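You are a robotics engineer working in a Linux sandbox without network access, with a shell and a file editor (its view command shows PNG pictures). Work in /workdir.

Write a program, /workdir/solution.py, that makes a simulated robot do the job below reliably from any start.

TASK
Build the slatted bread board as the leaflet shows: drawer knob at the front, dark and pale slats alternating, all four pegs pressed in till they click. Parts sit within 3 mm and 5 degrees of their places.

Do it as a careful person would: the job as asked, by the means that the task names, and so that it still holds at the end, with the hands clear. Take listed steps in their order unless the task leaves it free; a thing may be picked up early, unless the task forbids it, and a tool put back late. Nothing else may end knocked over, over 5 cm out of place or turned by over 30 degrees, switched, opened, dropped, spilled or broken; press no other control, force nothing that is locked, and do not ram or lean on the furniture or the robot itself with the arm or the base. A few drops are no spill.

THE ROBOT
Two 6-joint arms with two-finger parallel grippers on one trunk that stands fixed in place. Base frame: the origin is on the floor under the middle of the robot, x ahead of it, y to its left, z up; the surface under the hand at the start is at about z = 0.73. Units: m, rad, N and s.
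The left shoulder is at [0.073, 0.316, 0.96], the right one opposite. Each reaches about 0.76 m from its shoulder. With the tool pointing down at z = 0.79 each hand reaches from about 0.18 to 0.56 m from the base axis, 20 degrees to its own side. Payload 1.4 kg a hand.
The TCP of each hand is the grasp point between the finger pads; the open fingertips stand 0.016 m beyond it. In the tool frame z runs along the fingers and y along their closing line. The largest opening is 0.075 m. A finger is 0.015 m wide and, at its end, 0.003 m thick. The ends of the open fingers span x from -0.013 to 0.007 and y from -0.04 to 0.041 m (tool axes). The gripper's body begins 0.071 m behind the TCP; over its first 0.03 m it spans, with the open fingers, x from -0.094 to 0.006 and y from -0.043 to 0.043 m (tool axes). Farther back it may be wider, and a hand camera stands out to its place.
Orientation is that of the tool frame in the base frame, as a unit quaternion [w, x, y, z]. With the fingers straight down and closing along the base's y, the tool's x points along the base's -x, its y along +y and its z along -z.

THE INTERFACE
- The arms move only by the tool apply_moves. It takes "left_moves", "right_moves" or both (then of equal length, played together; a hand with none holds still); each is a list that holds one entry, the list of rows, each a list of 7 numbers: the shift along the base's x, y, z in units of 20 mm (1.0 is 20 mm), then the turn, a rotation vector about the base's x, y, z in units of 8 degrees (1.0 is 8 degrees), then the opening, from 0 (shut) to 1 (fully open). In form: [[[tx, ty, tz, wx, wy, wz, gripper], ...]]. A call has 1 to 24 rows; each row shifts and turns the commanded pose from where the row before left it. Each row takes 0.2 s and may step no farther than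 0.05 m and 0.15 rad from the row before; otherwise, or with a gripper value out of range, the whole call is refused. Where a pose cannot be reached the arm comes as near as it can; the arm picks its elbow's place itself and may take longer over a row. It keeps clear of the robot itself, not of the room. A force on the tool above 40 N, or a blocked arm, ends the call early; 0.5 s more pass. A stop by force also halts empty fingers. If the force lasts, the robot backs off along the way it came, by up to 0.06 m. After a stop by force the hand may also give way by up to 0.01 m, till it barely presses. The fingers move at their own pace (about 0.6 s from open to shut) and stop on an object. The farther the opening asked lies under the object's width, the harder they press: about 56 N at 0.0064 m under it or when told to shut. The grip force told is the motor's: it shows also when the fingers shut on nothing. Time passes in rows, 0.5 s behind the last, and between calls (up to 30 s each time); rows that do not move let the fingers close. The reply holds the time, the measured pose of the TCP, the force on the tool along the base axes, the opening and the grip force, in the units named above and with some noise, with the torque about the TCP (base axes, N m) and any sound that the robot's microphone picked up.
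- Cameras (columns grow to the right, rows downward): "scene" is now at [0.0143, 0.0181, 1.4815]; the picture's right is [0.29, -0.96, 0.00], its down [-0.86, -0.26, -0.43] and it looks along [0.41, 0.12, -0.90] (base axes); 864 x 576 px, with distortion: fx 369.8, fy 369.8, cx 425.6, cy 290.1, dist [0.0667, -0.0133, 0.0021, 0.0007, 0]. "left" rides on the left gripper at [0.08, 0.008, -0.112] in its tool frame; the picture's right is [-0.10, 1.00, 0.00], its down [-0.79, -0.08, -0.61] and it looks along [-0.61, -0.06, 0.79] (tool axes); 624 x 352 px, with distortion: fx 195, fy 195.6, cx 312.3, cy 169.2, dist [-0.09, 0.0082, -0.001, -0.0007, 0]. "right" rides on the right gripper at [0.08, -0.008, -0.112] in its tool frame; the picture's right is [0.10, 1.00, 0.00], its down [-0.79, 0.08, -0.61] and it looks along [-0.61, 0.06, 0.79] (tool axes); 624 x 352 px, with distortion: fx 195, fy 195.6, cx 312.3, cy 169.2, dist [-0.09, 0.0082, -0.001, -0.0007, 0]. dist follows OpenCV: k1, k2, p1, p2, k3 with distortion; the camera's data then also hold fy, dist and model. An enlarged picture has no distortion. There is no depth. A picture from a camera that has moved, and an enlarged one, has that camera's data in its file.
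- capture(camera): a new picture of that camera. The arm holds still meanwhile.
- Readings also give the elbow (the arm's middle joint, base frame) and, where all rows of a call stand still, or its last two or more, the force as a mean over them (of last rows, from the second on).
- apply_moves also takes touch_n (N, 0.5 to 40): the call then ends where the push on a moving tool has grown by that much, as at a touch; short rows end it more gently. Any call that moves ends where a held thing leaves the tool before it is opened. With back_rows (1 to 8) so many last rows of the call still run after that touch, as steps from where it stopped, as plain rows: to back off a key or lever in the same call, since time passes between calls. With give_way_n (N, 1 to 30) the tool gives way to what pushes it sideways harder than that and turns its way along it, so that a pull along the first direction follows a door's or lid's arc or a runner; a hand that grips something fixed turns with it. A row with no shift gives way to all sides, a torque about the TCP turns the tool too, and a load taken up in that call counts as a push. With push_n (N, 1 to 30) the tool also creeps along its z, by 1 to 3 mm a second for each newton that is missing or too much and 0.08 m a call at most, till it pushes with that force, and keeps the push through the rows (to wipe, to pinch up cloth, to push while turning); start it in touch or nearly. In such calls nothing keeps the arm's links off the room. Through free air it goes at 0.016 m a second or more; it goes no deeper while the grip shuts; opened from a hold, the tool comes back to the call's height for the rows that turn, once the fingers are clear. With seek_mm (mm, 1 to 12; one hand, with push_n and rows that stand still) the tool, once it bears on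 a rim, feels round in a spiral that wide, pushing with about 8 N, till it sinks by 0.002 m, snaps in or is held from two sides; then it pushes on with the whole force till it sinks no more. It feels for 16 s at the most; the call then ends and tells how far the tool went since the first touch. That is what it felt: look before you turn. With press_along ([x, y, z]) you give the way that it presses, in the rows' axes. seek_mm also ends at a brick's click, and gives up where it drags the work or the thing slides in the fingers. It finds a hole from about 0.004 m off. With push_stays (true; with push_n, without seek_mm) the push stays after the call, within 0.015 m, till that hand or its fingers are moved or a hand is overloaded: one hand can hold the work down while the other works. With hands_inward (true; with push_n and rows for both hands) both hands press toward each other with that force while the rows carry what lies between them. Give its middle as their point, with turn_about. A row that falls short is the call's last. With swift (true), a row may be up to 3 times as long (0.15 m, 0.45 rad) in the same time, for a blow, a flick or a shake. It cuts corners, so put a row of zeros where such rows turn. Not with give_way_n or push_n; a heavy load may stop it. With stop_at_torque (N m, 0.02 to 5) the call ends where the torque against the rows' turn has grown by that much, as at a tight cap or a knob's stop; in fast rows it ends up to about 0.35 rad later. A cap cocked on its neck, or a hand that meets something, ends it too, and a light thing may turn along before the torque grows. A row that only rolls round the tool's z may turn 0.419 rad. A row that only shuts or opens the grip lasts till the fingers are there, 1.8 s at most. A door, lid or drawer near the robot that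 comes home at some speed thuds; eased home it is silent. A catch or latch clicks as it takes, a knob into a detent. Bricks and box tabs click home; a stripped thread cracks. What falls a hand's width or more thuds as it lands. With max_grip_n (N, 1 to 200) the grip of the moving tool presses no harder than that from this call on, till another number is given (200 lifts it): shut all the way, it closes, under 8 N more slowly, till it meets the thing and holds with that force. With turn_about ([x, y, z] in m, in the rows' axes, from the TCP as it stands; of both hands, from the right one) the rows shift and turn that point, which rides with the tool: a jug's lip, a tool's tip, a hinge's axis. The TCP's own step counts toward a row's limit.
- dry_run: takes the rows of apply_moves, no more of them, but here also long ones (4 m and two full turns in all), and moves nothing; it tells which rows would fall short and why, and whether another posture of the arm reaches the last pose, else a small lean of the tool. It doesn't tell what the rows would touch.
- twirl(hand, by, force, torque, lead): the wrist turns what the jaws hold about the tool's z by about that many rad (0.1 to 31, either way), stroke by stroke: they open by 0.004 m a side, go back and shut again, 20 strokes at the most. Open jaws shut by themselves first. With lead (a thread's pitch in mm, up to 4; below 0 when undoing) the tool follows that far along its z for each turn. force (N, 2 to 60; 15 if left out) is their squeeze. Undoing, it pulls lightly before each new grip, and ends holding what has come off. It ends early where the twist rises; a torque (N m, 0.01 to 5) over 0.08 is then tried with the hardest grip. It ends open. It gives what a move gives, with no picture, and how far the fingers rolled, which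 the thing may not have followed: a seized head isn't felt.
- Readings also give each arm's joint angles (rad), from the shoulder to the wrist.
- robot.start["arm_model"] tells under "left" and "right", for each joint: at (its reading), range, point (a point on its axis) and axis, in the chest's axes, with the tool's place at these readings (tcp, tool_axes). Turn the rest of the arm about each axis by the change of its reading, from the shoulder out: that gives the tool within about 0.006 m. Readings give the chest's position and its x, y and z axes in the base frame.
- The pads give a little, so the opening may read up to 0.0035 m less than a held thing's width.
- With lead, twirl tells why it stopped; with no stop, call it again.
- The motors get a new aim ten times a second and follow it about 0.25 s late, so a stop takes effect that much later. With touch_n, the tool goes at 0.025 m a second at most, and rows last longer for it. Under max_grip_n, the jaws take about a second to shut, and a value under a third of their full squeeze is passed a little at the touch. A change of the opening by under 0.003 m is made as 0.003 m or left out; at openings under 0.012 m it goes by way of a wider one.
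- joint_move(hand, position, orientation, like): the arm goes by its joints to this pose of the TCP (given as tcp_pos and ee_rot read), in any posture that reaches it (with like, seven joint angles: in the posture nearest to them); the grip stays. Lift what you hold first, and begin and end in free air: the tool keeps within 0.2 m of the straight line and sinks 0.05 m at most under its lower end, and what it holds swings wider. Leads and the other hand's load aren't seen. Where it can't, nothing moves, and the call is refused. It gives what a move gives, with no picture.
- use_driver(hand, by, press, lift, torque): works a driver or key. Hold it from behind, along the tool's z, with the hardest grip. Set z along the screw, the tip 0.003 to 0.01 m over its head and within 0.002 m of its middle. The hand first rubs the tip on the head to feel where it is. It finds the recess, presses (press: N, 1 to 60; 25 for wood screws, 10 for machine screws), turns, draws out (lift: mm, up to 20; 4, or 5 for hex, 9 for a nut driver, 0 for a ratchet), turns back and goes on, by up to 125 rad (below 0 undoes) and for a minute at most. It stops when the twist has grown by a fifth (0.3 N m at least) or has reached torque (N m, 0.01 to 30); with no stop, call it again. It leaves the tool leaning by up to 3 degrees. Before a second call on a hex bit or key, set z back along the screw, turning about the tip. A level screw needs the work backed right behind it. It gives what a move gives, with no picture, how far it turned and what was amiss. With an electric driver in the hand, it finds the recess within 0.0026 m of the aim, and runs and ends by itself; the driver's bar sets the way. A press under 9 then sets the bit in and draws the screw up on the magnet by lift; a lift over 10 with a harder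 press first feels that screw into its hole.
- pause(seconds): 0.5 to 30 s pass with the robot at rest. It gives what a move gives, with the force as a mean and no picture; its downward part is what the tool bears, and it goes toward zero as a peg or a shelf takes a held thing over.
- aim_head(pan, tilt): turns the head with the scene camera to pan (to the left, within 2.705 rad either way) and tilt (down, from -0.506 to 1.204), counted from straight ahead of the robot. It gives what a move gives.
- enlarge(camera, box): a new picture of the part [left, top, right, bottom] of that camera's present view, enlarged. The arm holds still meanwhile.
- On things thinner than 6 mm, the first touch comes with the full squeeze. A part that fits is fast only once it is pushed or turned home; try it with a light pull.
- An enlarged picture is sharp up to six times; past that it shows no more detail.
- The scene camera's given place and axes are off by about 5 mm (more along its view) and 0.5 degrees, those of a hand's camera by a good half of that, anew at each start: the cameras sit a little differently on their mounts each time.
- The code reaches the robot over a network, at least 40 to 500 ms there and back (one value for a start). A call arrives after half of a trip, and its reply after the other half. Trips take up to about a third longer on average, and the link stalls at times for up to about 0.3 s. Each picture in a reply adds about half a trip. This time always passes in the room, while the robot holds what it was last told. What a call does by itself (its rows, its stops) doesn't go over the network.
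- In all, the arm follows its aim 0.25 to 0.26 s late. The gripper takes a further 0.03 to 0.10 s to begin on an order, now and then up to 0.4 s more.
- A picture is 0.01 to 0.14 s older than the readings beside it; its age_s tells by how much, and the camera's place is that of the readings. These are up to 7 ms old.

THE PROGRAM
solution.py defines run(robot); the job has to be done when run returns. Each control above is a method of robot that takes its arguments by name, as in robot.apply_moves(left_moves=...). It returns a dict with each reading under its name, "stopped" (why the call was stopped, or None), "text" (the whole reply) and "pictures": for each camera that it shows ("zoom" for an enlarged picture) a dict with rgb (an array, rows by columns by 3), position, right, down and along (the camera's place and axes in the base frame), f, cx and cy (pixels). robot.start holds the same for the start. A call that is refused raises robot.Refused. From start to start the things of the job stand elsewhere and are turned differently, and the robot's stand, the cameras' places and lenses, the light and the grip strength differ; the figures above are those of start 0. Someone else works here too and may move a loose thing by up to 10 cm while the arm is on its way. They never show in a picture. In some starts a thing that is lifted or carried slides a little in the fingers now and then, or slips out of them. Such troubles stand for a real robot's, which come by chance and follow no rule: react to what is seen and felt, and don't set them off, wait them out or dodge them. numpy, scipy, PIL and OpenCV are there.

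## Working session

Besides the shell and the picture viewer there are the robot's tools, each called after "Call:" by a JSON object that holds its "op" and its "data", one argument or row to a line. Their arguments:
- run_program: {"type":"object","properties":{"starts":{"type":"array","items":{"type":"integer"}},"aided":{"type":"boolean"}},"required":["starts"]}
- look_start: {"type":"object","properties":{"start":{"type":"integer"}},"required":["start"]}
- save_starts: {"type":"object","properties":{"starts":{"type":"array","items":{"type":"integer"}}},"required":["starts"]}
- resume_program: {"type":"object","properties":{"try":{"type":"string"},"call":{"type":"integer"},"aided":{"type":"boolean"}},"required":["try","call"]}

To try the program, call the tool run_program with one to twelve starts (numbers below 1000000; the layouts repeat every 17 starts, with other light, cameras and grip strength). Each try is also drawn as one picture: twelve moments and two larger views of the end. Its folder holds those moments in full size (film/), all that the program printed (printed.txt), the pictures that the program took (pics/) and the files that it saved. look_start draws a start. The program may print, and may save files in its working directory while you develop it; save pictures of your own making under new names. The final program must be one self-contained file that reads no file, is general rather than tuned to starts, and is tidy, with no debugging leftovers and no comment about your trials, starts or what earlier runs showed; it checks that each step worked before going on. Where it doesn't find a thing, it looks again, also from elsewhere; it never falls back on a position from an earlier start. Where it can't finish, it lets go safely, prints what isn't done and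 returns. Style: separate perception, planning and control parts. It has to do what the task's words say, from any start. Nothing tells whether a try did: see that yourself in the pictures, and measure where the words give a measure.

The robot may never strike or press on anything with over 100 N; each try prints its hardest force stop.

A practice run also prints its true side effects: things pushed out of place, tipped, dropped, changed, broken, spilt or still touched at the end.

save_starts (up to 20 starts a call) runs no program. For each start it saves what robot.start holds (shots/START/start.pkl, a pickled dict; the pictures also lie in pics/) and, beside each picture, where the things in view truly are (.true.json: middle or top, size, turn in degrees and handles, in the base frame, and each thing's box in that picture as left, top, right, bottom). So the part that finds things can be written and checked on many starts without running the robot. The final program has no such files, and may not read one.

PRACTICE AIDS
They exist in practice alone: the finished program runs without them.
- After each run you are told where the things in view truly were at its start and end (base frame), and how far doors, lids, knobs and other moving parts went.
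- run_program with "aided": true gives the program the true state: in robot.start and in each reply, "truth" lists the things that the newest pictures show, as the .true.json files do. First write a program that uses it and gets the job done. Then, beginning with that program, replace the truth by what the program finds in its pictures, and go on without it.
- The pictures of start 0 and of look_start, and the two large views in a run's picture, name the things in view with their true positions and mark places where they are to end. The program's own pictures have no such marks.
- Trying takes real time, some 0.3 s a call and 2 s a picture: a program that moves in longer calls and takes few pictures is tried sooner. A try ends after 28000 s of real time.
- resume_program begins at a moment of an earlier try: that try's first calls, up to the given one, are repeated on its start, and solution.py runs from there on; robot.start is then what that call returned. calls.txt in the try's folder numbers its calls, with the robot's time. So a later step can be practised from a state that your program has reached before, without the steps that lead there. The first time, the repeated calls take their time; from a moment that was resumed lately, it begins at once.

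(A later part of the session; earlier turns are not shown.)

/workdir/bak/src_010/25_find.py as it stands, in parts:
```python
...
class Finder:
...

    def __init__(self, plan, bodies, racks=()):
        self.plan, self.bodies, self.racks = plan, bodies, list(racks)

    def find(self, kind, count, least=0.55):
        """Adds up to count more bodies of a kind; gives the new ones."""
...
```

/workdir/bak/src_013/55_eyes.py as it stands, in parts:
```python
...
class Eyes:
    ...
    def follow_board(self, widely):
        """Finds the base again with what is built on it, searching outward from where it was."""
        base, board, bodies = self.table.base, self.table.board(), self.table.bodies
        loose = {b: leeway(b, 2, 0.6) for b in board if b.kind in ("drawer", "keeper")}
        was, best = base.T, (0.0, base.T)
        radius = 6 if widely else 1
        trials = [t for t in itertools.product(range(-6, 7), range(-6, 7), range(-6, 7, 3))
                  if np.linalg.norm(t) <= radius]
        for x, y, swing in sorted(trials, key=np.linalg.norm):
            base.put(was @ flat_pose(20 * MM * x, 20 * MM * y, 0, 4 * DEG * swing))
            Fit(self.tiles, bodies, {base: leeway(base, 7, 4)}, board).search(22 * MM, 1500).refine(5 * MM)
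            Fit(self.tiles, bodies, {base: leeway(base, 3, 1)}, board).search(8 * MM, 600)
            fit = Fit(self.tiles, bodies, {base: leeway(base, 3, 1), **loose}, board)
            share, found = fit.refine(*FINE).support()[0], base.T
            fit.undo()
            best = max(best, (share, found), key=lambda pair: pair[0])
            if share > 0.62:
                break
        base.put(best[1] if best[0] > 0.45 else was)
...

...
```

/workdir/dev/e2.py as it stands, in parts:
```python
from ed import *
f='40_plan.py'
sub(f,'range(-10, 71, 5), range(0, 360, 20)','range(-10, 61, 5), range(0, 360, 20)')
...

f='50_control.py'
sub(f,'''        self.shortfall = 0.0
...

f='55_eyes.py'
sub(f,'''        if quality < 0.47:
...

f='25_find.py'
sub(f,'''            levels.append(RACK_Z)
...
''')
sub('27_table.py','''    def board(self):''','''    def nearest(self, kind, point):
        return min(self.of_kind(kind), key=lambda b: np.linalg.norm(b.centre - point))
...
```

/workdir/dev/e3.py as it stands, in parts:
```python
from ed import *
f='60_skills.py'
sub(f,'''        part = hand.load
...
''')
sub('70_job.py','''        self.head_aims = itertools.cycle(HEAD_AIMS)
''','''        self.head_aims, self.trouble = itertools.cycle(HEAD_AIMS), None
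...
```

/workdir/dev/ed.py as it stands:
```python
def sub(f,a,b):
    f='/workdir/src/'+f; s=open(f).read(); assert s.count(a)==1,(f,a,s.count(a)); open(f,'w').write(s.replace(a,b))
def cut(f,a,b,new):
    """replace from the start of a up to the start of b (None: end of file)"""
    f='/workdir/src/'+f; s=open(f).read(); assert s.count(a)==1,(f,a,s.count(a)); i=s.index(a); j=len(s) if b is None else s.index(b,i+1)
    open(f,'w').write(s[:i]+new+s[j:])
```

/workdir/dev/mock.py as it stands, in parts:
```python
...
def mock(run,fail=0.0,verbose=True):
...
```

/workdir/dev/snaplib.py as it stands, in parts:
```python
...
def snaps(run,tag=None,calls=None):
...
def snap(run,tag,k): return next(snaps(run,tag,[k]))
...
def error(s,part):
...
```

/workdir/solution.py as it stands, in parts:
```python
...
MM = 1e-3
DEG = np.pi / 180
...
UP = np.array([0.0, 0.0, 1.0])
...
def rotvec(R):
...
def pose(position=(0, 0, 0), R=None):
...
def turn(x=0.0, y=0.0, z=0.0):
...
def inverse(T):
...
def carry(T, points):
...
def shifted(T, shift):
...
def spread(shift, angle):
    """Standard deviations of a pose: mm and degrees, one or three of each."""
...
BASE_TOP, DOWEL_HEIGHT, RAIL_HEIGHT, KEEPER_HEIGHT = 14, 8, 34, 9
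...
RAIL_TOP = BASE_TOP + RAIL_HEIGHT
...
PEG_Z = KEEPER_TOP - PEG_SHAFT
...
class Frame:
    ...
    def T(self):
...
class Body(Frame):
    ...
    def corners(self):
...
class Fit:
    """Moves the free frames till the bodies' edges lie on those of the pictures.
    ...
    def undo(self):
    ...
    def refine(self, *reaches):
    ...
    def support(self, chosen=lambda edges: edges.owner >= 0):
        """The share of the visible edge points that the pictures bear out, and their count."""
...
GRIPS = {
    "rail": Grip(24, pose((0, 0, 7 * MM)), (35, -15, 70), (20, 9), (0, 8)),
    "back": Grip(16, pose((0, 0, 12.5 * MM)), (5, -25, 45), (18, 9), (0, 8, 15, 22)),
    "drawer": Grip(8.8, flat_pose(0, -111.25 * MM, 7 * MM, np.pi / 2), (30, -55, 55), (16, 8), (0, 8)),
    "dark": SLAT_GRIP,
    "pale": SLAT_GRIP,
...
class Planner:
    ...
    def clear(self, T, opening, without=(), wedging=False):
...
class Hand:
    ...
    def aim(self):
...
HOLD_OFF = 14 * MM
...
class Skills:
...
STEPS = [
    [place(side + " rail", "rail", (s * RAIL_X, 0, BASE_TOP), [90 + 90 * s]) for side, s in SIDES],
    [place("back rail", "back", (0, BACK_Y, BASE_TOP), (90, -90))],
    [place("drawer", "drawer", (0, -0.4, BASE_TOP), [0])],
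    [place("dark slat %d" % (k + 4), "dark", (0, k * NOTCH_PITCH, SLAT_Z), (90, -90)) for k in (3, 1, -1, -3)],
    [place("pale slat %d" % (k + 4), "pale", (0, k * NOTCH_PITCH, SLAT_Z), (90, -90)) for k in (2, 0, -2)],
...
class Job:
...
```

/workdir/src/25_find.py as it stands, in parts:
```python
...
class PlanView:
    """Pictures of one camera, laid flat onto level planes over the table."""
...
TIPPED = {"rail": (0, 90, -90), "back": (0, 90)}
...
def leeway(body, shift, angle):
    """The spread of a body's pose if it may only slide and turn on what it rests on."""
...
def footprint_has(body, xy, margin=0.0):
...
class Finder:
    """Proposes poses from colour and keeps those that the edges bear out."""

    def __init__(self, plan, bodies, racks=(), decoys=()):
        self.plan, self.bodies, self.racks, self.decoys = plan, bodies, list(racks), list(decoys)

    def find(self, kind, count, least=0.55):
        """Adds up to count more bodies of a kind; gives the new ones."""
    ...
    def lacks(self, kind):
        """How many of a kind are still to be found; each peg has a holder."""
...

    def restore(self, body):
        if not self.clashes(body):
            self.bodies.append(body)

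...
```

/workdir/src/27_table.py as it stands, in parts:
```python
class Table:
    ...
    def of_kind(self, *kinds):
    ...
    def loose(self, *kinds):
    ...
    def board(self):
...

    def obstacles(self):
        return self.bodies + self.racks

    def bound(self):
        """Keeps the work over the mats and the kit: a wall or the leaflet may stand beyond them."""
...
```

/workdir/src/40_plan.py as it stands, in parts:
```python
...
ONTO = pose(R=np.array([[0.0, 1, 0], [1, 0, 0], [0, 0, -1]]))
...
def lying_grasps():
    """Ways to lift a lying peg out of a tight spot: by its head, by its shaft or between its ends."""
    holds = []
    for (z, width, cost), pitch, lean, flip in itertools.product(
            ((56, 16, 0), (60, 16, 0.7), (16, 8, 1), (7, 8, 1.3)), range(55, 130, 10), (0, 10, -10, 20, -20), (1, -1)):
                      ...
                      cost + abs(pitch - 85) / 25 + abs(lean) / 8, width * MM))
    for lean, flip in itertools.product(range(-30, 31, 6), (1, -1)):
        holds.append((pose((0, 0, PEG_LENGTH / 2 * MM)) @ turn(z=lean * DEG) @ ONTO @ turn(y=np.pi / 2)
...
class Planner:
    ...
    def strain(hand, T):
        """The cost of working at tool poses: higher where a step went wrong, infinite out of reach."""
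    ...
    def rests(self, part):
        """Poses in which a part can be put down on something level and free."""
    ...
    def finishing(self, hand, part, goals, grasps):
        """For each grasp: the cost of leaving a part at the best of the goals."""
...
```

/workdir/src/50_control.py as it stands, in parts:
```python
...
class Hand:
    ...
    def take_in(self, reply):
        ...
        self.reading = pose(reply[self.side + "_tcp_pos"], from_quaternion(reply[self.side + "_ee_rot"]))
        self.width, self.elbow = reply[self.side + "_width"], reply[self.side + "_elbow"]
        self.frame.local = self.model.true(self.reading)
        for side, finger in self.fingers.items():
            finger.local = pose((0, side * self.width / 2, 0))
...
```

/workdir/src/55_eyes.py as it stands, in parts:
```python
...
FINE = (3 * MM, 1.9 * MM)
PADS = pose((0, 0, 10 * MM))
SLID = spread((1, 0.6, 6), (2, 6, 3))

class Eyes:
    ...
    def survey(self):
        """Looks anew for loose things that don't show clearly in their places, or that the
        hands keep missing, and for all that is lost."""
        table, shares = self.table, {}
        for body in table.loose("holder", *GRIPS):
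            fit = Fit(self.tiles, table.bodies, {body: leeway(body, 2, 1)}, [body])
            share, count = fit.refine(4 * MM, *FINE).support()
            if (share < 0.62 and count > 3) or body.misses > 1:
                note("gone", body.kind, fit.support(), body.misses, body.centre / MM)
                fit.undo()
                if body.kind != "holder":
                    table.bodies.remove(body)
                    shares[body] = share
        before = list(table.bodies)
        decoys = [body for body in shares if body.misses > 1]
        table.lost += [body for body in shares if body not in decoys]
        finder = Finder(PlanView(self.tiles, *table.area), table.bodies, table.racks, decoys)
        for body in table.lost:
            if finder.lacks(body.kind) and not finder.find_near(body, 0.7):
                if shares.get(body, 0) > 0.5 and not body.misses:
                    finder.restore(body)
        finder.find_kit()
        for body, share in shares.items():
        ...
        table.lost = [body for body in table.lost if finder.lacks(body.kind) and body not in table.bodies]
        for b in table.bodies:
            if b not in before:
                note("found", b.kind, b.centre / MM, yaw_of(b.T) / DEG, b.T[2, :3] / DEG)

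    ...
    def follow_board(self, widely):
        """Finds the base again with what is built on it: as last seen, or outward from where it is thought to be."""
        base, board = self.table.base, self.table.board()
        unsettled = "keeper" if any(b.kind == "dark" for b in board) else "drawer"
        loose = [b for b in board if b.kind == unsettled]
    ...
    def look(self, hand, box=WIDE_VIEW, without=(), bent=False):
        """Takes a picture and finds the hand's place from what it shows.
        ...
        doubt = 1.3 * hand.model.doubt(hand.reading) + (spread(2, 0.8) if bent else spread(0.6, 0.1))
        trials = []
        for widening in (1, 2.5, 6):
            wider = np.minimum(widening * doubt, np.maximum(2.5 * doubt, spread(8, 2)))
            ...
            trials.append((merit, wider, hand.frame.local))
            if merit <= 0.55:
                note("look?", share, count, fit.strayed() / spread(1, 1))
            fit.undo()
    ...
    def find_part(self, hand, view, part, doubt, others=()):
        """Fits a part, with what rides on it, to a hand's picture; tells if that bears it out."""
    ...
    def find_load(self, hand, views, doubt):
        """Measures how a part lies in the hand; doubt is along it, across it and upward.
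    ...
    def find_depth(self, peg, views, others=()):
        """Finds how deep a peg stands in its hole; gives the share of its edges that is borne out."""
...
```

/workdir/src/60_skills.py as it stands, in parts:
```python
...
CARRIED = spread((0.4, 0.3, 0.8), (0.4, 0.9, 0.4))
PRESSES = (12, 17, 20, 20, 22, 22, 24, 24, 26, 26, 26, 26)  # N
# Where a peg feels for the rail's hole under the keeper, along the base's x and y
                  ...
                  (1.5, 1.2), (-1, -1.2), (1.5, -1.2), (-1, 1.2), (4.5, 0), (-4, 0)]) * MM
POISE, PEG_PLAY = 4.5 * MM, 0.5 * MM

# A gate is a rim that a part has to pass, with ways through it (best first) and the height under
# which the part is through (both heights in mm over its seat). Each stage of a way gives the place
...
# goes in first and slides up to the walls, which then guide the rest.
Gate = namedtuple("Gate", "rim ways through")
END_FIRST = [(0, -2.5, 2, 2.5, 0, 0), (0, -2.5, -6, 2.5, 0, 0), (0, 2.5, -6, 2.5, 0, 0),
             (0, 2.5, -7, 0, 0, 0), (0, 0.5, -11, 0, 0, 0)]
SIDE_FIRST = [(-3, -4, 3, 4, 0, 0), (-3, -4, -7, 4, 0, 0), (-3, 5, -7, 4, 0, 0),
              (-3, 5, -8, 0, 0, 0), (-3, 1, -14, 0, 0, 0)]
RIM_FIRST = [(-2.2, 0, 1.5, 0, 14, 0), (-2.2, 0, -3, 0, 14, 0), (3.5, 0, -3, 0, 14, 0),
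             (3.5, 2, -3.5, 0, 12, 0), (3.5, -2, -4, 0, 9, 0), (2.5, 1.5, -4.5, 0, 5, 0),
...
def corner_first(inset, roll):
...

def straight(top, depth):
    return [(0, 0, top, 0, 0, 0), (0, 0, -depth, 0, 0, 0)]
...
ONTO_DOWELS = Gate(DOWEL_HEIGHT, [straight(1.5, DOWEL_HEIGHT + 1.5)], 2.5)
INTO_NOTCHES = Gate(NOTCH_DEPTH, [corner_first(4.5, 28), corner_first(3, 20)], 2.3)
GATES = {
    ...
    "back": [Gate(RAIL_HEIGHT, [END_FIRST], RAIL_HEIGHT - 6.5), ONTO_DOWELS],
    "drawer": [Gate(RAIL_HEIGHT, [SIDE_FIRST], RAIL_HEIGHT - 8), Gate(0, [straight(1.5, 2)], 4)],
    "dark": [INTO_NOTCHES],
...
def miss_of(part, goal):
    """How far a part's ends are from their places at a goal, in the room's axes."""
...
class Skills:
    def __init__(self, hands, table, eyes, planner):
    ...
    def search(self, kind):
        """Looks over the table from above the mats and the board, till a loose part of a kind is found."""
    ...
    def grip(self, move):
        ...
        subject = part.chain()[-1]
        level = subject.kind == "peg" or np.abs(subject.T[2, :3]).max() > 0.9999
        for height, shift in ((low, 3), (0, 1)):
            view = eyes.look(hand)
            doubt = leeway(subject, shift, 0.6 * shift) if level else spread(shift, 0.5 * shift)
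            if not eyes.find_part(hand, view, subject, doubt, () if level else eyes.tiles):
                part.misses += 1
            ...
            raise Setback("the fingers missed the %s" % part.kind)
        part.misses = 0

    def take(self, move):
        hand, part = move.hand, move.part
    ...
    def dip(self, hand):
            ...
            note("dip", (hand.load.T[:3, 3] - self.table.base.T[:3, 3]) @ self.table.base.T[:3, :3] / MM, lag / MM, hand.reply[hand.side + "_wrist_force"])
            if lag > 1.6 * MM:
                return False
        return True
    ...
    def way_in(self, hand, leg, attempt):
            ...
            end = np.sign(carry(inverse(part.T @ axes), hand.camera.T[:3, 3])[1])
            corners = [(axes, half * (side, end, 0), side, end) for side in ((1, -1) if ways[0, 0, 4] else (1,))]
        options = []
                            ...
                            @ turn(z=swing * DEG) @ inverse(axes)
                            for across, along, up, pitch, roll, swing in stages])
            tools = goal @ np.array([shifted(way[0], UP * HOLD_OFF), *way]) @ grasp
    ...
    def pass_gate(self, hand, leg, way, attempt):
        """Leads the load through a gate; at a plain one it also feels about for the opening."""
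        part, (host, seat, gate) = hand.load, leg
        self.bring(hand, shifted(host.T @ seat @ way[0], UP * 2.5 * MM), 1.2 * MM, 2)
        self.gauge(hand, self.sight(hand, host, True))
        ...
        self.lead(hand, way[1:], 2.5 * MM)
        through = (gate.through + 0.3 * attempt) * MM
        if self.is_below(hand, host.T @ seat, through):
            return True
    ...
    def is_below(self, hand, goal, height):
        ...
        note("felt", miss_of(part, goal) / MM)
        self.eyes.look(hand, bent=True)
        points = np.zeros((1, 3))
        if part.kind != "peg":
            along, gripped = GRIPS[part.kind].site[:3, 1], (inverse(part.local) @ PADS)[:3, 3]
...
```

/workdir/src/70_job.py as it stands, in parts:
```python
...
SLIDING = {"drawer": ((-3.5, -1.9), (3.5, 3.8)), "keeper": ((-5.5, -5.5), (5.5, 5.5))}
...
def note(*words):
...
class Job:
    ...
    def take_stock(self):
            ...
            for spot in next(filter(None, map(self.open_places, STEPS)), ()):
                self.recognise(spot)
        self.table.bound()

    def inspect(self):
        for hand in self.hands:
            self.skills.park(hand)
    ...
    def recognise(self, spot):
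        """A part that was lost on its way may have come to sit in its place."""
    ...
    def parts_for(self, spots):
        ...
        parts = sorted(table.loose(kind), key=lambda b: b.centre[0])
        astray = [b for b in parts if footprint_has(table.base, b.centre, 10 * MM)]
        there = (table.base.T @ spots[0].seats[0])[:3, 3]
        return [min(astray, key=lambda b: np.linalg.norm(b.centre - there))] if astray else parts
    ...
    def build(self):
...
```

```bash
cd /workdir/dev; cat > _e.py <<'EOF'
from ed import *
# A
cut('55_eyes.py','''        table, shares = self.table, {}
        for body in table.loose("holder"''','''        for body in table.lost:
            if finder.lacks''','''        table, shares = self.table, {}
        finder = Finder(PlanView(self.tiles, *table.area), table.bodies, table.racks)
        before = list(table.bodies)  # dev
        for body in table.loose("holder", *GRIPS):
            fit = Fit(self.tiles, table.bodies, {body: leeway(body, 2, 1)}, [body])
            share, count = fit.refine(4 * MM, *FINE).support()
            if body.misses and finder.replace(body, max(share + 0.08, CLEARLY)):
                continue
            if (share < 0.62 and count > 3) or body.misses > 1:
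                note("gone", body.kind, fit.support(), body.misses, body.centre / MM)
                fit.undo()
                if body.kind != "holder":
                    table.bodies.remove(body)
                    shares[body] = share
        finder.decoys = [body for body in shares if body.misses > 1]
        table.lost += [body for body in shares if body not in finder.decoys]
        for kind in dict.fromkeys(body.kind for body in table.lost):
            finder.find(kind, finder.lacks(kind), CLEARLY)
''')
sub('55_eyes.py','''        for b in table.bodies:
            if b not in before:
''','''        for b in table.bodies:  # dev
            if b not in before:  # dev
''')
sub('55_eyes.py','''            if merit <= 0.55:
                note("look?"''','''            if merit <= 0.55:  # dev
                note("look?"''')
sub('55_eyes.py','''PADS = pose((0, 0, 10 * MM))
''','''CLEARLY = 0.82  # share of a body's edges
PADS = pose((0, 0, 10 * MM))
''')
sub('25_find.py','''    def restore(self, body):
''','''    def replace(self, body, least):
        """Swaps a doubtful body for one that is borne out well; tells if there is such a one."""
        self.bodies.remove(body)
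        found = self.find(body.kind, 1, least)
        self.bodies += [] if found else [body]
        return bool(found)

    def restore(self, body):
''')
sub('25_find.py','''    def __init__(self, plan, bodies, racks=(), decoys=()):
        self.plan, self.bodies, self.racks, self.decoys = plan, bodies, list(racks), list(decoys)
''','''    def __init__(self, plan, bodies, racks=()):
        self.plan, self.bodies, self.racks = plan, bodies, list(racks)
        self.decoys = []  # finds that the hands have shown to be false
''')
# B
cut('55_eyes.py','''        trials = []
        for z in np.arange(PEG_Z''',None,'''        def trial(z, lean):
            peg.local[2, 3] = z
            fit = Fit(views, self.table.bodies + list(others),
                      {peg: spread((0.7, 0.7, 1.2), (lean, lean, 0.01))}, [peg])
            if lean > 1:
                fit.search(5 * MM, 300)
            share, count = fit.refine(*FINE).support()
            found = peg.local[2, 3]
            fit.undo()
            return share * count / (count + 3) - 0.15 * (lean > 1), found

        trials = [trial(peg.local[2, 3], 2.5)]
        trials += [trial(z * MM, 0.01) for z in range(PEG_Z, RAIL_TOP + 6, 3)]
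        share, peg.local[2, 3] = max(trials)
        note("depth", share, peg.local[:3, 3] / MM)
        return share


''')
# C
sub('50_control.py','''        self.width, self.elbow = reply[self.side + "_width"], reply[self.side + "_elbow"]
''','''        self.width, self.elbow = reply[self.side + "_width"], reply[self.side + "_elbow"]
        self.upthrust = reply[self.side + "_wrist_force"][2]
''')
sub('60_skills.py','''            if lag > 1.6 * MM:
''','''            if lag > 1.6 * MM or hand.upthrust > 2 * PEG_DRAG:
''')
sub('60_skills.py','''        through = (gate.through + 0.3 * attempt) * MM
''','''        if part.kind == "peg" and hand.upthrust > PEG_DRAG + 2 * attempt:
            note("blocked", hand.upthrust)
            return False
        through = (gate.through + 0.3 * attempt) * MM
''')
sub('60_skills.py','''POISE, PEG_PLAY = 4.5 * MM, 0.5 * MM
''','''POISE, PEG_PLAY = 4.5 * MM, 0.5 * MM
PEG_DRAG = 6  # N; more is felt only where a peg stands on a rim
''')
# D
sub('60_skills.py','''        level = subject.kind == "peg" or np.abs(subject.T[2, :3]).max() > 0.9999
        for height, shift in ((low, 3), (0, 1)):
            view = eyes.look(hand)
            doubt = leeway(subject, shift, 0.6 * shift) if level else spread(shift, 0.5 * shift)
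''','''        level = subject.trusted and (subject.kind == "peg" or np.abs(subject.T[2, :3]).max() > 0.9999)
        for height, shift in ((low, 3 if subject.trusted else 4), (0, 1)):
            view = eyes.look(hand)
            doubt = leeway(subject, shift, 0.6 * shift) if level else spread(shift, 0.6 * shift)
''')
sub('60_skills.py','''        part.misses = 0

''','''        part.misses, part.trusted = 0, True

''')
sub('70_job.py','''                self.recognise(spot)
        self.table.bound()
''','''                self.recognise(spot)
            for part in self.table.of_kind(*GRIPS):
                part.trusted = part.kind in SLIDING or not self.table.is_astray(part)
        self.table.bound()
''')
sub('70_job.py','''        astray = [b for b in parts if footprint_has(table.base, b.centre, 10 * MM)]
''','''        astray = list(filter(table.is_astray, parts))
''')
sub('27_table.py','''    def obstacles(self):
''','''    def is_astray(self, part):
        """Whether a part lies loose on the board."""
        return part.parent is None and footprint_has(self.base, part.centre, 10 * MM)

    def obstacles(self):
''')
# E
sub('60_skills.py','''Gate = namedtuple("Gate", "rim ways through")''','''Gate = namedtuple("Gate", "rim ways through sides", defaults=[(1,)])''')
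cut('60_skills.py','SIDE_FIRST = [','RIM_FIRST = [','')
sub('60_skills.py','''def straight(top, depth):''','''def front_first(roll):
    return [(3, -4, 3, 4, roll, 0), (3, -4, -8, 4, roll, 0), (3, 5, -8, 4, roll, 0),
            (3, 3.5, -9, 0, roll, 0), (3, 1, -21, 0, roll, 0), (3, 0, -20, 0, 0, 0)]


def straight(top, depth):''')
sub('60_skills.py','''corner_first(3, 20)], 2.3)''','''corner_first(3, 20)], 2.3, (1, -1))''')
sub('60_skills.py','''    "drawer": [Gate(RAIL_HEIGHT, [SIDE_FIRST], RAIL_HEIGHT - 8), Gate(0, [straight(1.5, 2)], 4)],''','''    "drawer": [Gate(RAIL_HEIGHT, [front_first(5), front_first(0)], RAIL_HEIGHT - 8, (-1,)),
               Gate(0, [straight(1.5, 2)], 4)],''')
sub('60_skills.py','''for side in ((1, -1) if ways[0, 0, 4] else (1,))]''','''for side in leg.gate.sides]''')
sub('60_skills.py','''        part, (host, seat, gate) = hand.load, leg
        self.bring''','''        part, (host, seat, gate) = hand.load, leg
        self.bring''')
# F
sub('60_skills.py','''        self.eyes.look(hand, bent=True)
        points = np.zeros((1, 3))
''','''        view, held, points = self.eyes.look(hand, bent=True), part.local, np.zeros((1, 3))
        if part.kind in ("drawer", "dark", "pale"):
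            self.eyes.find_load(hand, [view], PIVOTED)
            if miss_of(part, goal)[:, 2].max() > height + 3 * MM:
                note("pivoted", miss_of(part, goal) / MM)
                return False
            part.local = held
''')
sub('60_skills.py','''PRESSES = (''','''PIVOTED = spread((1, 0.4, 0.6), (0.3, 2.5, 0.3))
PRESSES = (''')
EOF
python3 _e.py; cd ..; cat > build.sh <<'EOF'
#!/bin/bash
# usage: build.sh [dev [extra.py]]
cd /workdir
if [ "$1" = dev ]; then cat src/*.py dev/tail.py $2 > solution.py
else cat src/*.py | python3 dev/strip.py > solution.py; fi
python3 -c "compile(open('/workdir/solution.py').read(),'s','exec')"
EOF
cat > dev/strip.py <<'EOF'
import sys,re
s=sys.stdin.read().replace('def note(*words):\n    pass\n\n\n','')
print('\n'.join(l for l in s.split('\n') if not re.match(r'\s*note\(',l) and not l.endswith('# dev')).rstrip('\n'))
EOF
grep -n "Finder(" src/*.py dev/t9*.py | head -20
cd dev; cat > t99.py <<'EOF'
from snaplib import *
import lib
lib.note=say
s=snap('015_start74','survey',124); t=time.time(); s.eyes.survey(); print(time.time()-t)
for b in s.table.of_kind('back'): print(b.centre/MM, b.T[2,:3], error(s,b))
s=snap('015_start69','find_depth',636); print(s.eyes.find_depth(*s.args), error(s,s.args[0]))
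for s in snaps('015_start69','find_part'):
    if s.k in (315,316,317,318,643,644,645,646):
        hand,view,part,doubt=s.args[:4]; print(s.k,part.kind,error(s,part)); l=part.local.copy()
        s.eyes.find_part(hand,view,part,doubt); print('  old',error(s,part)); part.local=l
        s.eyes.find_part(hand,view,part,spread(4,2.4),s.tiles); print('  new',error(s,part))
EOF
python3 t99.py
```

```text
src/55_eyes.py:41:        finder = Finder(PlanView([self.scene_view(*table.area)], *table.area), table.bodies)
src/55_eyes.py:73:        finder = Finder(PlanView(self.tiles, *table.area), table.bodies, table.racks)
src/55_eyes.py:106:        Finder(PlanView([view], *table.area), table.bodies, table.racks).find_kit()
   gone back [  0.27 202.  ] 0 [458.55 201.8  843.19]
   found back [472.69 234.17 755.01] 83.08 [ 0.   0.  57.3]
1.4651460647583008
[472.69 234.17 755.01] [0. 0. 1.] [ 0.17 -1.9   0.01  0.  ]
   depth 0.85 [88. 98. 31.]
0.85 [-0.27 -0.07  0.33  0.09]
315 dark [-4.97  2.81 -6.78 -3.94]
   seen dark 0.91 0.88 [ 1.74 -1.26  0.   -0.   -0.   -2.12]
  old [-3.28  1.43 -6.78 -3.94]
   seen dark 0.96 0.95 [ 2.14 -1.37  3.74  3.96  1.31 -2.38]
  new [-2.66  0.7  -3.17  0.21]
317 dark [-2.28  1.43 -6.78 -3.94]
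   seen dark 0.98 0.9 [-0.16 -0.3   0.    0.    0.    0.29]
  old [-2.43  1.14 -6.77 -3.94]
   seen dark 0.97 0.96 [ 0.15 -0.66  3.11  3.22  1.57 -0.  ]
  new [-1.86  0.22 -3.75 -0.38]
643 peg [-194.33   -6.22   -7.19   -1.91]
   seen peg 0.9 0.9 [3.56 4.17 0.   0.   0.   0.  ]
  old [-198.52   -9.75   -7.2    -1.91]
   seen peg 1.0 1.0 [ 3.4  -2.31  5.02 -2.81 -1.64  0.02]
  new [-196.68   -5.02   -2.22    1.22]
645 peg [-198.52   -9.75   -7.2    -1.91]
   seen peg 0.87 0.87 [0.7  0.13 0.   0.   0.   0.  ]
  old [-199.23   -9.76   -7.2    -1.91]
   seen peg 0.95 0.95 [ 1.15 -0.54  0.62 -0.53 -0.64  0.  ]
  new [-199.28   -9.36   -6.58   -1.23]
```

```bash
cd /workdir/dev; cat > t100.py <<'EOF'
from mock import *
import lib
old=Skills.way_in
def way_in(self,hand,leg,attempt):
    part=hand.load
    if part.kind in('drawer',) and attempt==0 and leg.gate.rim:
        goal=leg.host.T@leg.seat; grasp=inverse(part.local); out=[]
        for a in (0,1):
            way=old(self,hand,leg,a)
            tools=goal@np.array([shifted(way[0],UP*HOLD_OFF),*way])@grasp
            room=hand.model.room(tools).min()
            out.append('roll %.1f room %.2f %s'%(rotvec(way[0])[0]/DEG,room,[int(self.planner.clear(T,hand.load_width,[part])) for T in tools]))
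        print('   ',hand.side[0],'|',out[0],'|',out[1])
        if 'v' in os.environ.get('V',''):
            way=old(self,hand,leg,0)
            for w in way: print(carry(leg.seat@w,np.array([(-74.5,-115.5,0),(74.5,-115.5,0),(-74.4,93,0),(74.4,93,0)])*MM).ravel()/MM)
    return old(self,hand,leg,attempt)
Skills.way_in=way_in
del STEPS[3:]
Job.build0=Job.build
Skills.press=lambda *a:True
for r in sys.argv[2:]: mock(r,float(sys.argv[1]),False)
EOF
V=v python3 t100.py 0 012_start34; python3 t100.py 0 012_start35 012_start36 012_start37 012_start38 012_start39 012_start41 012_start43 012_start44 012_start45 012_start47 012_start50 010_start6 010_start8 010_start14 010_start15 011_start29 2>&1 | grep -v sim; cd ..; ./build.sh; awk 'length>115 {print FILENAME":"FNR": "length}' solution.py | wc -l;  awk 'length>120 {print FNR": "length": "$0}' solution.py
```

```text
    r | roll 0.0 room 0.08 [1, 1, 1, 1, 1, 1, 1] | roll 0.0 room 0.08 [1, 1, 1, 1, 1, 1, 1]
[ -78.14 -118.9    61.39   70.5  -118.9    51.    -78.04   89.6    61.39   70.4    89.6    51.01]
[ -78.14 -118.9    50.39   70.5  -118.9    40.    -78.04   89.6    50.39   70.4    89.6    40.01]
[ -69.14 -118.9    50.39   79.5  -118.9    40.    -69.04   89.6    50.39   79.4    89.6    40.01]
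[ -71.  -118.9   39.    78.  -118.9   39.   -70.9   89.6   39.    77.9   89.6   39. ]
[ -73.5 -118.9   27.    75.5 -118.9   27.   -73.4   89.6   27.    75.4   89.6   27. ]
[ -74.5 -118.9   28.    74.5 -118.9   28.   -74.4   89.6   28.    74.4   89.6   28. ]
012_start34 True sim 187 calls 82 cpu 5
    r | roll 5.0 room 0.09 [1, 1, 1, 1, 1, 1, 1] | roll 0.0 room 0.13 [1, 1, 1, 1, 1, 1, 1]
    r | roll 5.0 room 0.14 [1, 1, 1, 1, 1, 1, 1] | roll 0.0 room 0.17 [1, 1, 1, 1, 1, 1, 1]
    r | roll 5.0 room 0.11 [1, 1, 1, 1, 1, 1, 1] | roll 0.0 room 0.15 [1, 1, 1, 1, 1, 1, 1]
    r | roll 0.0 room 0.06 [1, 1, 1, 1, 1, 1, 1] | roll 0.0 room 0.06 [1, 1, 1, 1, 1, 1, 1]
    r | roll 5.0 room 0.13 [1, 1, 1, 1, 1, 1, 1] | roll 0.0 room 0.17 [1, 1, 1, 1, 1, 1, 1]
    r | roll 0.0 room 0.07 [1, 1, 1, 1, 1, 1, 1] | roll 0.0 room 0.07 [1, 1, 1, 1, 1, 1, 1]
    r | roll 5.0 room 0.09 [1, 1, 1, 1, 1, 1, 1] | roll 0.0 room 0.12 [1, 1, 1, 1, 1, 1, 1]
    r | roll 5.0 room 0.11 [1, 1, 1, 1, 1, 1, 1] | roll 0.0 room 0.14 [1, 1, 1, 1, 1, 1, 1]
    r | roll 5.0 room 0.22 [1, 1, 1, 1, 1, 1, 1] | roll 0.0 room 0.25 [1, 1, 1, 1, 1, 1, 1]
    r | roll 5.0 room 0.16 [1, 1, 1, 1, 1, 1, 1] | roll 0.0 room 0.20 [1, 1, 1, 1, 1, 1, 1]
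    r | roll 5.0 room 0.05 [1, 1, 1, 1, 1, 1, 1] | roll 0.0 room 0.08 [1, 1, 1, 1, 1, 1, 1]
    r | roll 5.0 room 0.13 [1, 1, 1, 1, 1, 1, 1] | roll 0.0 room 0.16 [1, 1, 1, 1, 1, 1, 1]
    r | roll 5.0 room 0.10 [1, 1, 1, 1, 1, 1, 1] | roll 0.0 room 0.14 [1, 1, 1, 1, 1, 1, 1]
    r | roll 5.0 room 0.09 [1, 1, 1, 1, 1, 1, 1] | roll 0.0 room 0.13 [1, 1, 1, 1, 1, 1, 1]
    r | roll 5.0 room 0.14 [1, 1, 1, 1, 1, 1, 1] | roll 0.0 room 0.18 [1, 1, 1, 1, 1, 1, 1]
    r | roll 5.0 room 0.09 [1, 1, 1, 1, 1, 1, 1] | roll 0.0 room 0.12 [1, 1, 1, 1, 1, 1, 1]
10
1224: 126:         holds.append((pose((0, 0, z * MM)) @ turn(z=lean * DEG) @ ONTO @ turn(y=pitch * DEG) @ turn(z=(1 - flip) * np.pi / 2),
2327: 121:             aim[2, 3] = np.clip(peg.T[2, 3] - goal[2, 3] - rail_top, -2.5 * MM, 2.5 * MM) + goal[2, 3] + rail_top + POISE
```

```bash
cd /workdir; awk 'length>112 {print FNR": "length": "$0}' solution.py
```

```text
876: 116:             for quarter, roll in itertools.product(figure.quarters, TIPPED.get(kind, (0,)) if self.racks else (0,)):
1223: 119:             ((56, 16, 0), (60, 16, 0.7), (16, 8, 1), (7, 8, 1.3)), range(55, 130, 10), (0, 10, -10, 20, -20), (1, -1)):
1224: 126:         holds.append((pose((0, 0, z * MM)) @ turn(z=lean * DEG) @ ONTO @ turn(y=pitch * DEG) @ turn(z=(1 - flip) * np.pi / 2),
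1421: 118:             level = (np.abs((rests[0] @ second.poses)[:, 2, 1]) < 0.12) & ((rests[0] @ second.poses)[:, 2, 2] < -0.79)
1428: 115:         on = np.array([self.strain(hand, rests[:, None] @ second.poses) + self.finishing(hand, part, goals, second)
1480: 119:             choices.append(np.array([holder.T @ turn(z=spin * DEG) for holder in empty for spin in range(0, 360, 20)]))
1544: 113:         """A pose raised over a height and kept within bounds; a folded arm is let out, another leant outward."""
1846: 117:         """Finds the base again with what is built on it: as last seen, or outward from where it is thought to be."""
1858: 117:             Fit(self.tiles, self.table.bodies, {base: leeway(base, 7, 4)}, firm).search(22 * MM, 1500).refine(5 * MM)
2327: 121:             aim[2, 3] = np.clip(peg.T[2, 3] - goal[2, 3] - rail_top, -2.5 * MM, 2.5 * MM) + goal[2, 3] + rail_top + POISE
2331: 113:         """Lowers a peg in short steps for as long as it follows; harder pushes would swing it in the fingers."""
2369: 117:         for (k, (axes, corner, side, end)), (rank, stages) in itertools.product(enumerate(corners), enumerate(ways)):
2378: 116:             merit = min(room, 0.15) - 0.06 * (k > 1) - 0.1 * rank - 0.03 * upward - 0.04 * outward * (len(ways) > 1)
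```

```bash
cd /workdir/dev; cat > _e.py <<'EOF'
from ed import *
sub('60_skills.py','[front_first(5), front_first(0)], RAIL_HEIGHT - 8','[front_first(roll) for roll in (5, 2.5, 0)], RAIL_HEIGHT - 8')
sub('25_find.py','''            for quarter, roll in itertools.product(figure.quarters, TIPPED.get(kind, (0,)) if self.racks else (0,)):
''','''            rolls = TIPPED.get(kind, (0,)) if self.racks else (0,)
            for quarter, roll in itertools.product(figure.quarters, rolls):
''')
cut('40_plan.py','''    holds = []
    for (z, width, cost)''','''    for lean, flip in itertools.product(range(-30, 31, 6)''','''    holds, spots = [], ((56, 16, 0), (60, 16, 0.7), (16, 8, 1), (7, 8, 1.3))
    for (z, width, cost), pitch, lean, spin in itertools.product(
            spots, range(55, 130, 10), (0, 10, -10, 20, -20), (0, np.pi)):
        holds.append((pose((0, 0, z * MM)) @ turn(z=lean * DEG) @ ONTO @ turn(y=pitch * DEG) @ turn(z=spin),
                      cost + abs(pitch - 85) / 25 + abs(lean) / 8, width * MM))
''')
sub('40_plan.py','''            level = (np.abs((rests[0] @ second.poses)[:, 2, 1]) < 0.12) & ((rests[0] @ second.poses)[:, 2, 2] < -0.79)
''','''            _, closing, pointing = (rests[0] @ second.poses)[:, 2, :3].T
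            level = (np.abs(closing) < 0.12) & (pointing < -0.79)
''')
sub('40_plan.py','''        on = np.array([self.strain(hand, rests[:, None] @ second.poses) + self.finishing(hand, part, goals, second)
                       for hand in self.hands])
''','''        on = np.array([self.strain(hand, rests[:, None] @ second.poses)
                       + self.finishing(hand, part, goals, second) for hand in self.hands])
''')
sub('40_plan.py','''            choices.append(np.array([holder.T @ turn(z=spin * DEG) for holder in empty for spin in range(0, 360, 20)]))
''','''            choices.append(np.array([holder.T @ turn(z=spin * DEG)
                                     for holder in empty for spin in range(0, 360, 20)]))
''')
sub('40_plan.py','"""A pose raised over a height and kept within bounds; a folded arm is let out, another leant outward."""','"""A pose raised over a height and kept in bounds; a folded arm is let out, another leant outward."""')
sub('55_eyes.py','"""Finds the base again with what is built on it: as last seen, or outward from where it is thought to be."""','"""Finds the base with what is built on it: as last seen, or outward from where it is thought to be."""')
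sub('55_eyes.py','''            Fit(self.tiles, self.table.bodies, {base: leeway(base, 7, 4)}, firm).search(22 * MM, 1500).refine(5 * MM)
            Fit(self.tiles, self.table.bodies, {base: leeway(base, 3, 1)}, firm).search(8 * MM, 600)
''','''            Fit(self.tiles, bodies, {base: leeway(base, 7, 4)}, firm).search(22 * MM, 1500).refine(5 * MM)
            Fit(self.tiles, bodies, {base: leeway(base, 3, 1)}, firm).search(8 * MM, 600)
''')
sub('55_eyes.py','''        base, board = self.table.base, self.table.board()
        unsettled''','''        base, board, bodies = self.table.base, self.table.board(), self.table.bodies
        unsettled''')
sub('60_skills.py','''            aim[2, 3] = np.clip(peg.T[2, 3] - goal[2, 3] - rail_top, -2.5 * MM, 2.5 * MM) + goal[2, 3] + rail_top + POISE
''','''            level = goal[2, 3] + rail_top
            aim[2, 3] = np.clip(peg.T[2, 3], level - 2.5 * MM, level + 2.5 * MM) + POISE
''')
sub('60_skills.py','"""Lowers a peg in short steps for as long as it follows; harder pushes would swing it in the fingers."""','"""Lowers a peg in short steps while it follows; harder pushes would swing it in the fingers."""')
sub('60_skills.py','''        for (k, (axes, corner, side, end)), (rank, stages) in itertools.product(enumerate(corners), enumerate(ways)):
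''','''        for k, rank in itertools.product(range(len(corners)), range(len(ways))):
            axes, corner, side, end = corners[k]
''')
sub('60_skills.py','for across, along, up, pitch, roll, swing in stages])','for across, along, up, pitch, roll, swing in ways[rank]])')
sub('60_skills.py','''            merit = min(room, 0.15) - 0.06 * (k > 1) - 0.1 * rank - 0.03 * upward - 0.04 * outward * (len(ways) > 1)
''','''            merit = (min(room, 0.15) - 0.06 * (k > 1) - 0.1 * rank - 0.03 * upward
                     - 0.04 * outward * (len(leg.gate.sides) > 1))
''')
EOF
python3 _e.py; python3 t100.py 0 012_start34 012_start38 012_start41 010_start6| grep -v sim; python3 t94.py 0.15 012_start36 012_start44 | cut -c1-200 | tail -5; cd ..; ./build.sh; awk 'length>112 {print FNR": "length": "$0}' solution.py; grep -n "note\|# dev" solution.py; cp -r src bak/src_016; ./build.sh dev; ps aux | grep snap.py | head -3
```

```text
    r | roll 2.5 room 0.07 [1, 1, 1, 1, 1, 1, 1] | roll 0.0 room 0.08 [1, 1, 1, 1, 1, 1, 1]
    r | roll 0.0 room 0.06 [1, 1, 1, 1, 1, 1, 1] | roll 0.0 room 0.06 [1, 1, 1, 1, 1, 1, 1]
    r | roll 2.5 room 0.06 [1, 1, 1, 1, 1, 1, 1] | roll 0.0 room 0.07 [1, 1, 1, 1, 1, 1, 1]
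    r | roll 5.0 room 0.13 [1, 1, 1, 1, 1, 1, 1] | roll 2.5 room 0.15 [1, 1, 1, 1, 1, 1, 1]
    l 78 | +0.5 0.16  | +0.3 0.16 ;    l 26 | +0.5 0.20  | +0.3 0.20 ;    l -26 | +0.5 0.20  | +0.3 0.25 ;    l -78 | -0.5 0.15  | -0.3 0.21 ;    l 52 | +0.5 0.18  | +0.3 0.18 ;    l 0 | +0.5 0.23  | 
    l 78 | +0.5 0.16  | +0.3 0.16 ;    l 26 | +0.5 0.20  | +0.3 0.20 ;    l -26 | +0.5 0.19  | +0.3 0.25 ;    l -78 | -0.5 0.15  | -0.3 0.21 ;    l 52 | +0.5 0.18  | +0.3 0.18 ;    l 0 | +0.5 0.23  | 
agent    12013  0.0  0.0   4320  2660 ?        S    21:21   0:00 grep snap.py
```

```bash
cd /workdir/dev; python3 t94.py 0.15 012_start36 | tail -c 200
```

```text
20  | +0.3 0.25 ;    l -78 | -0.5 0.15  | -0.3 0.21 ;    l 52 | +0.5 0.18  | +0.3 0.18 ;    l 0 | +0.5 0.23  | +0.3 0.23 ;    l -52 | +0.5 0.13  | -0.5 0.08 ;012_start36 True sim 837 calls 352 cpu 26
```

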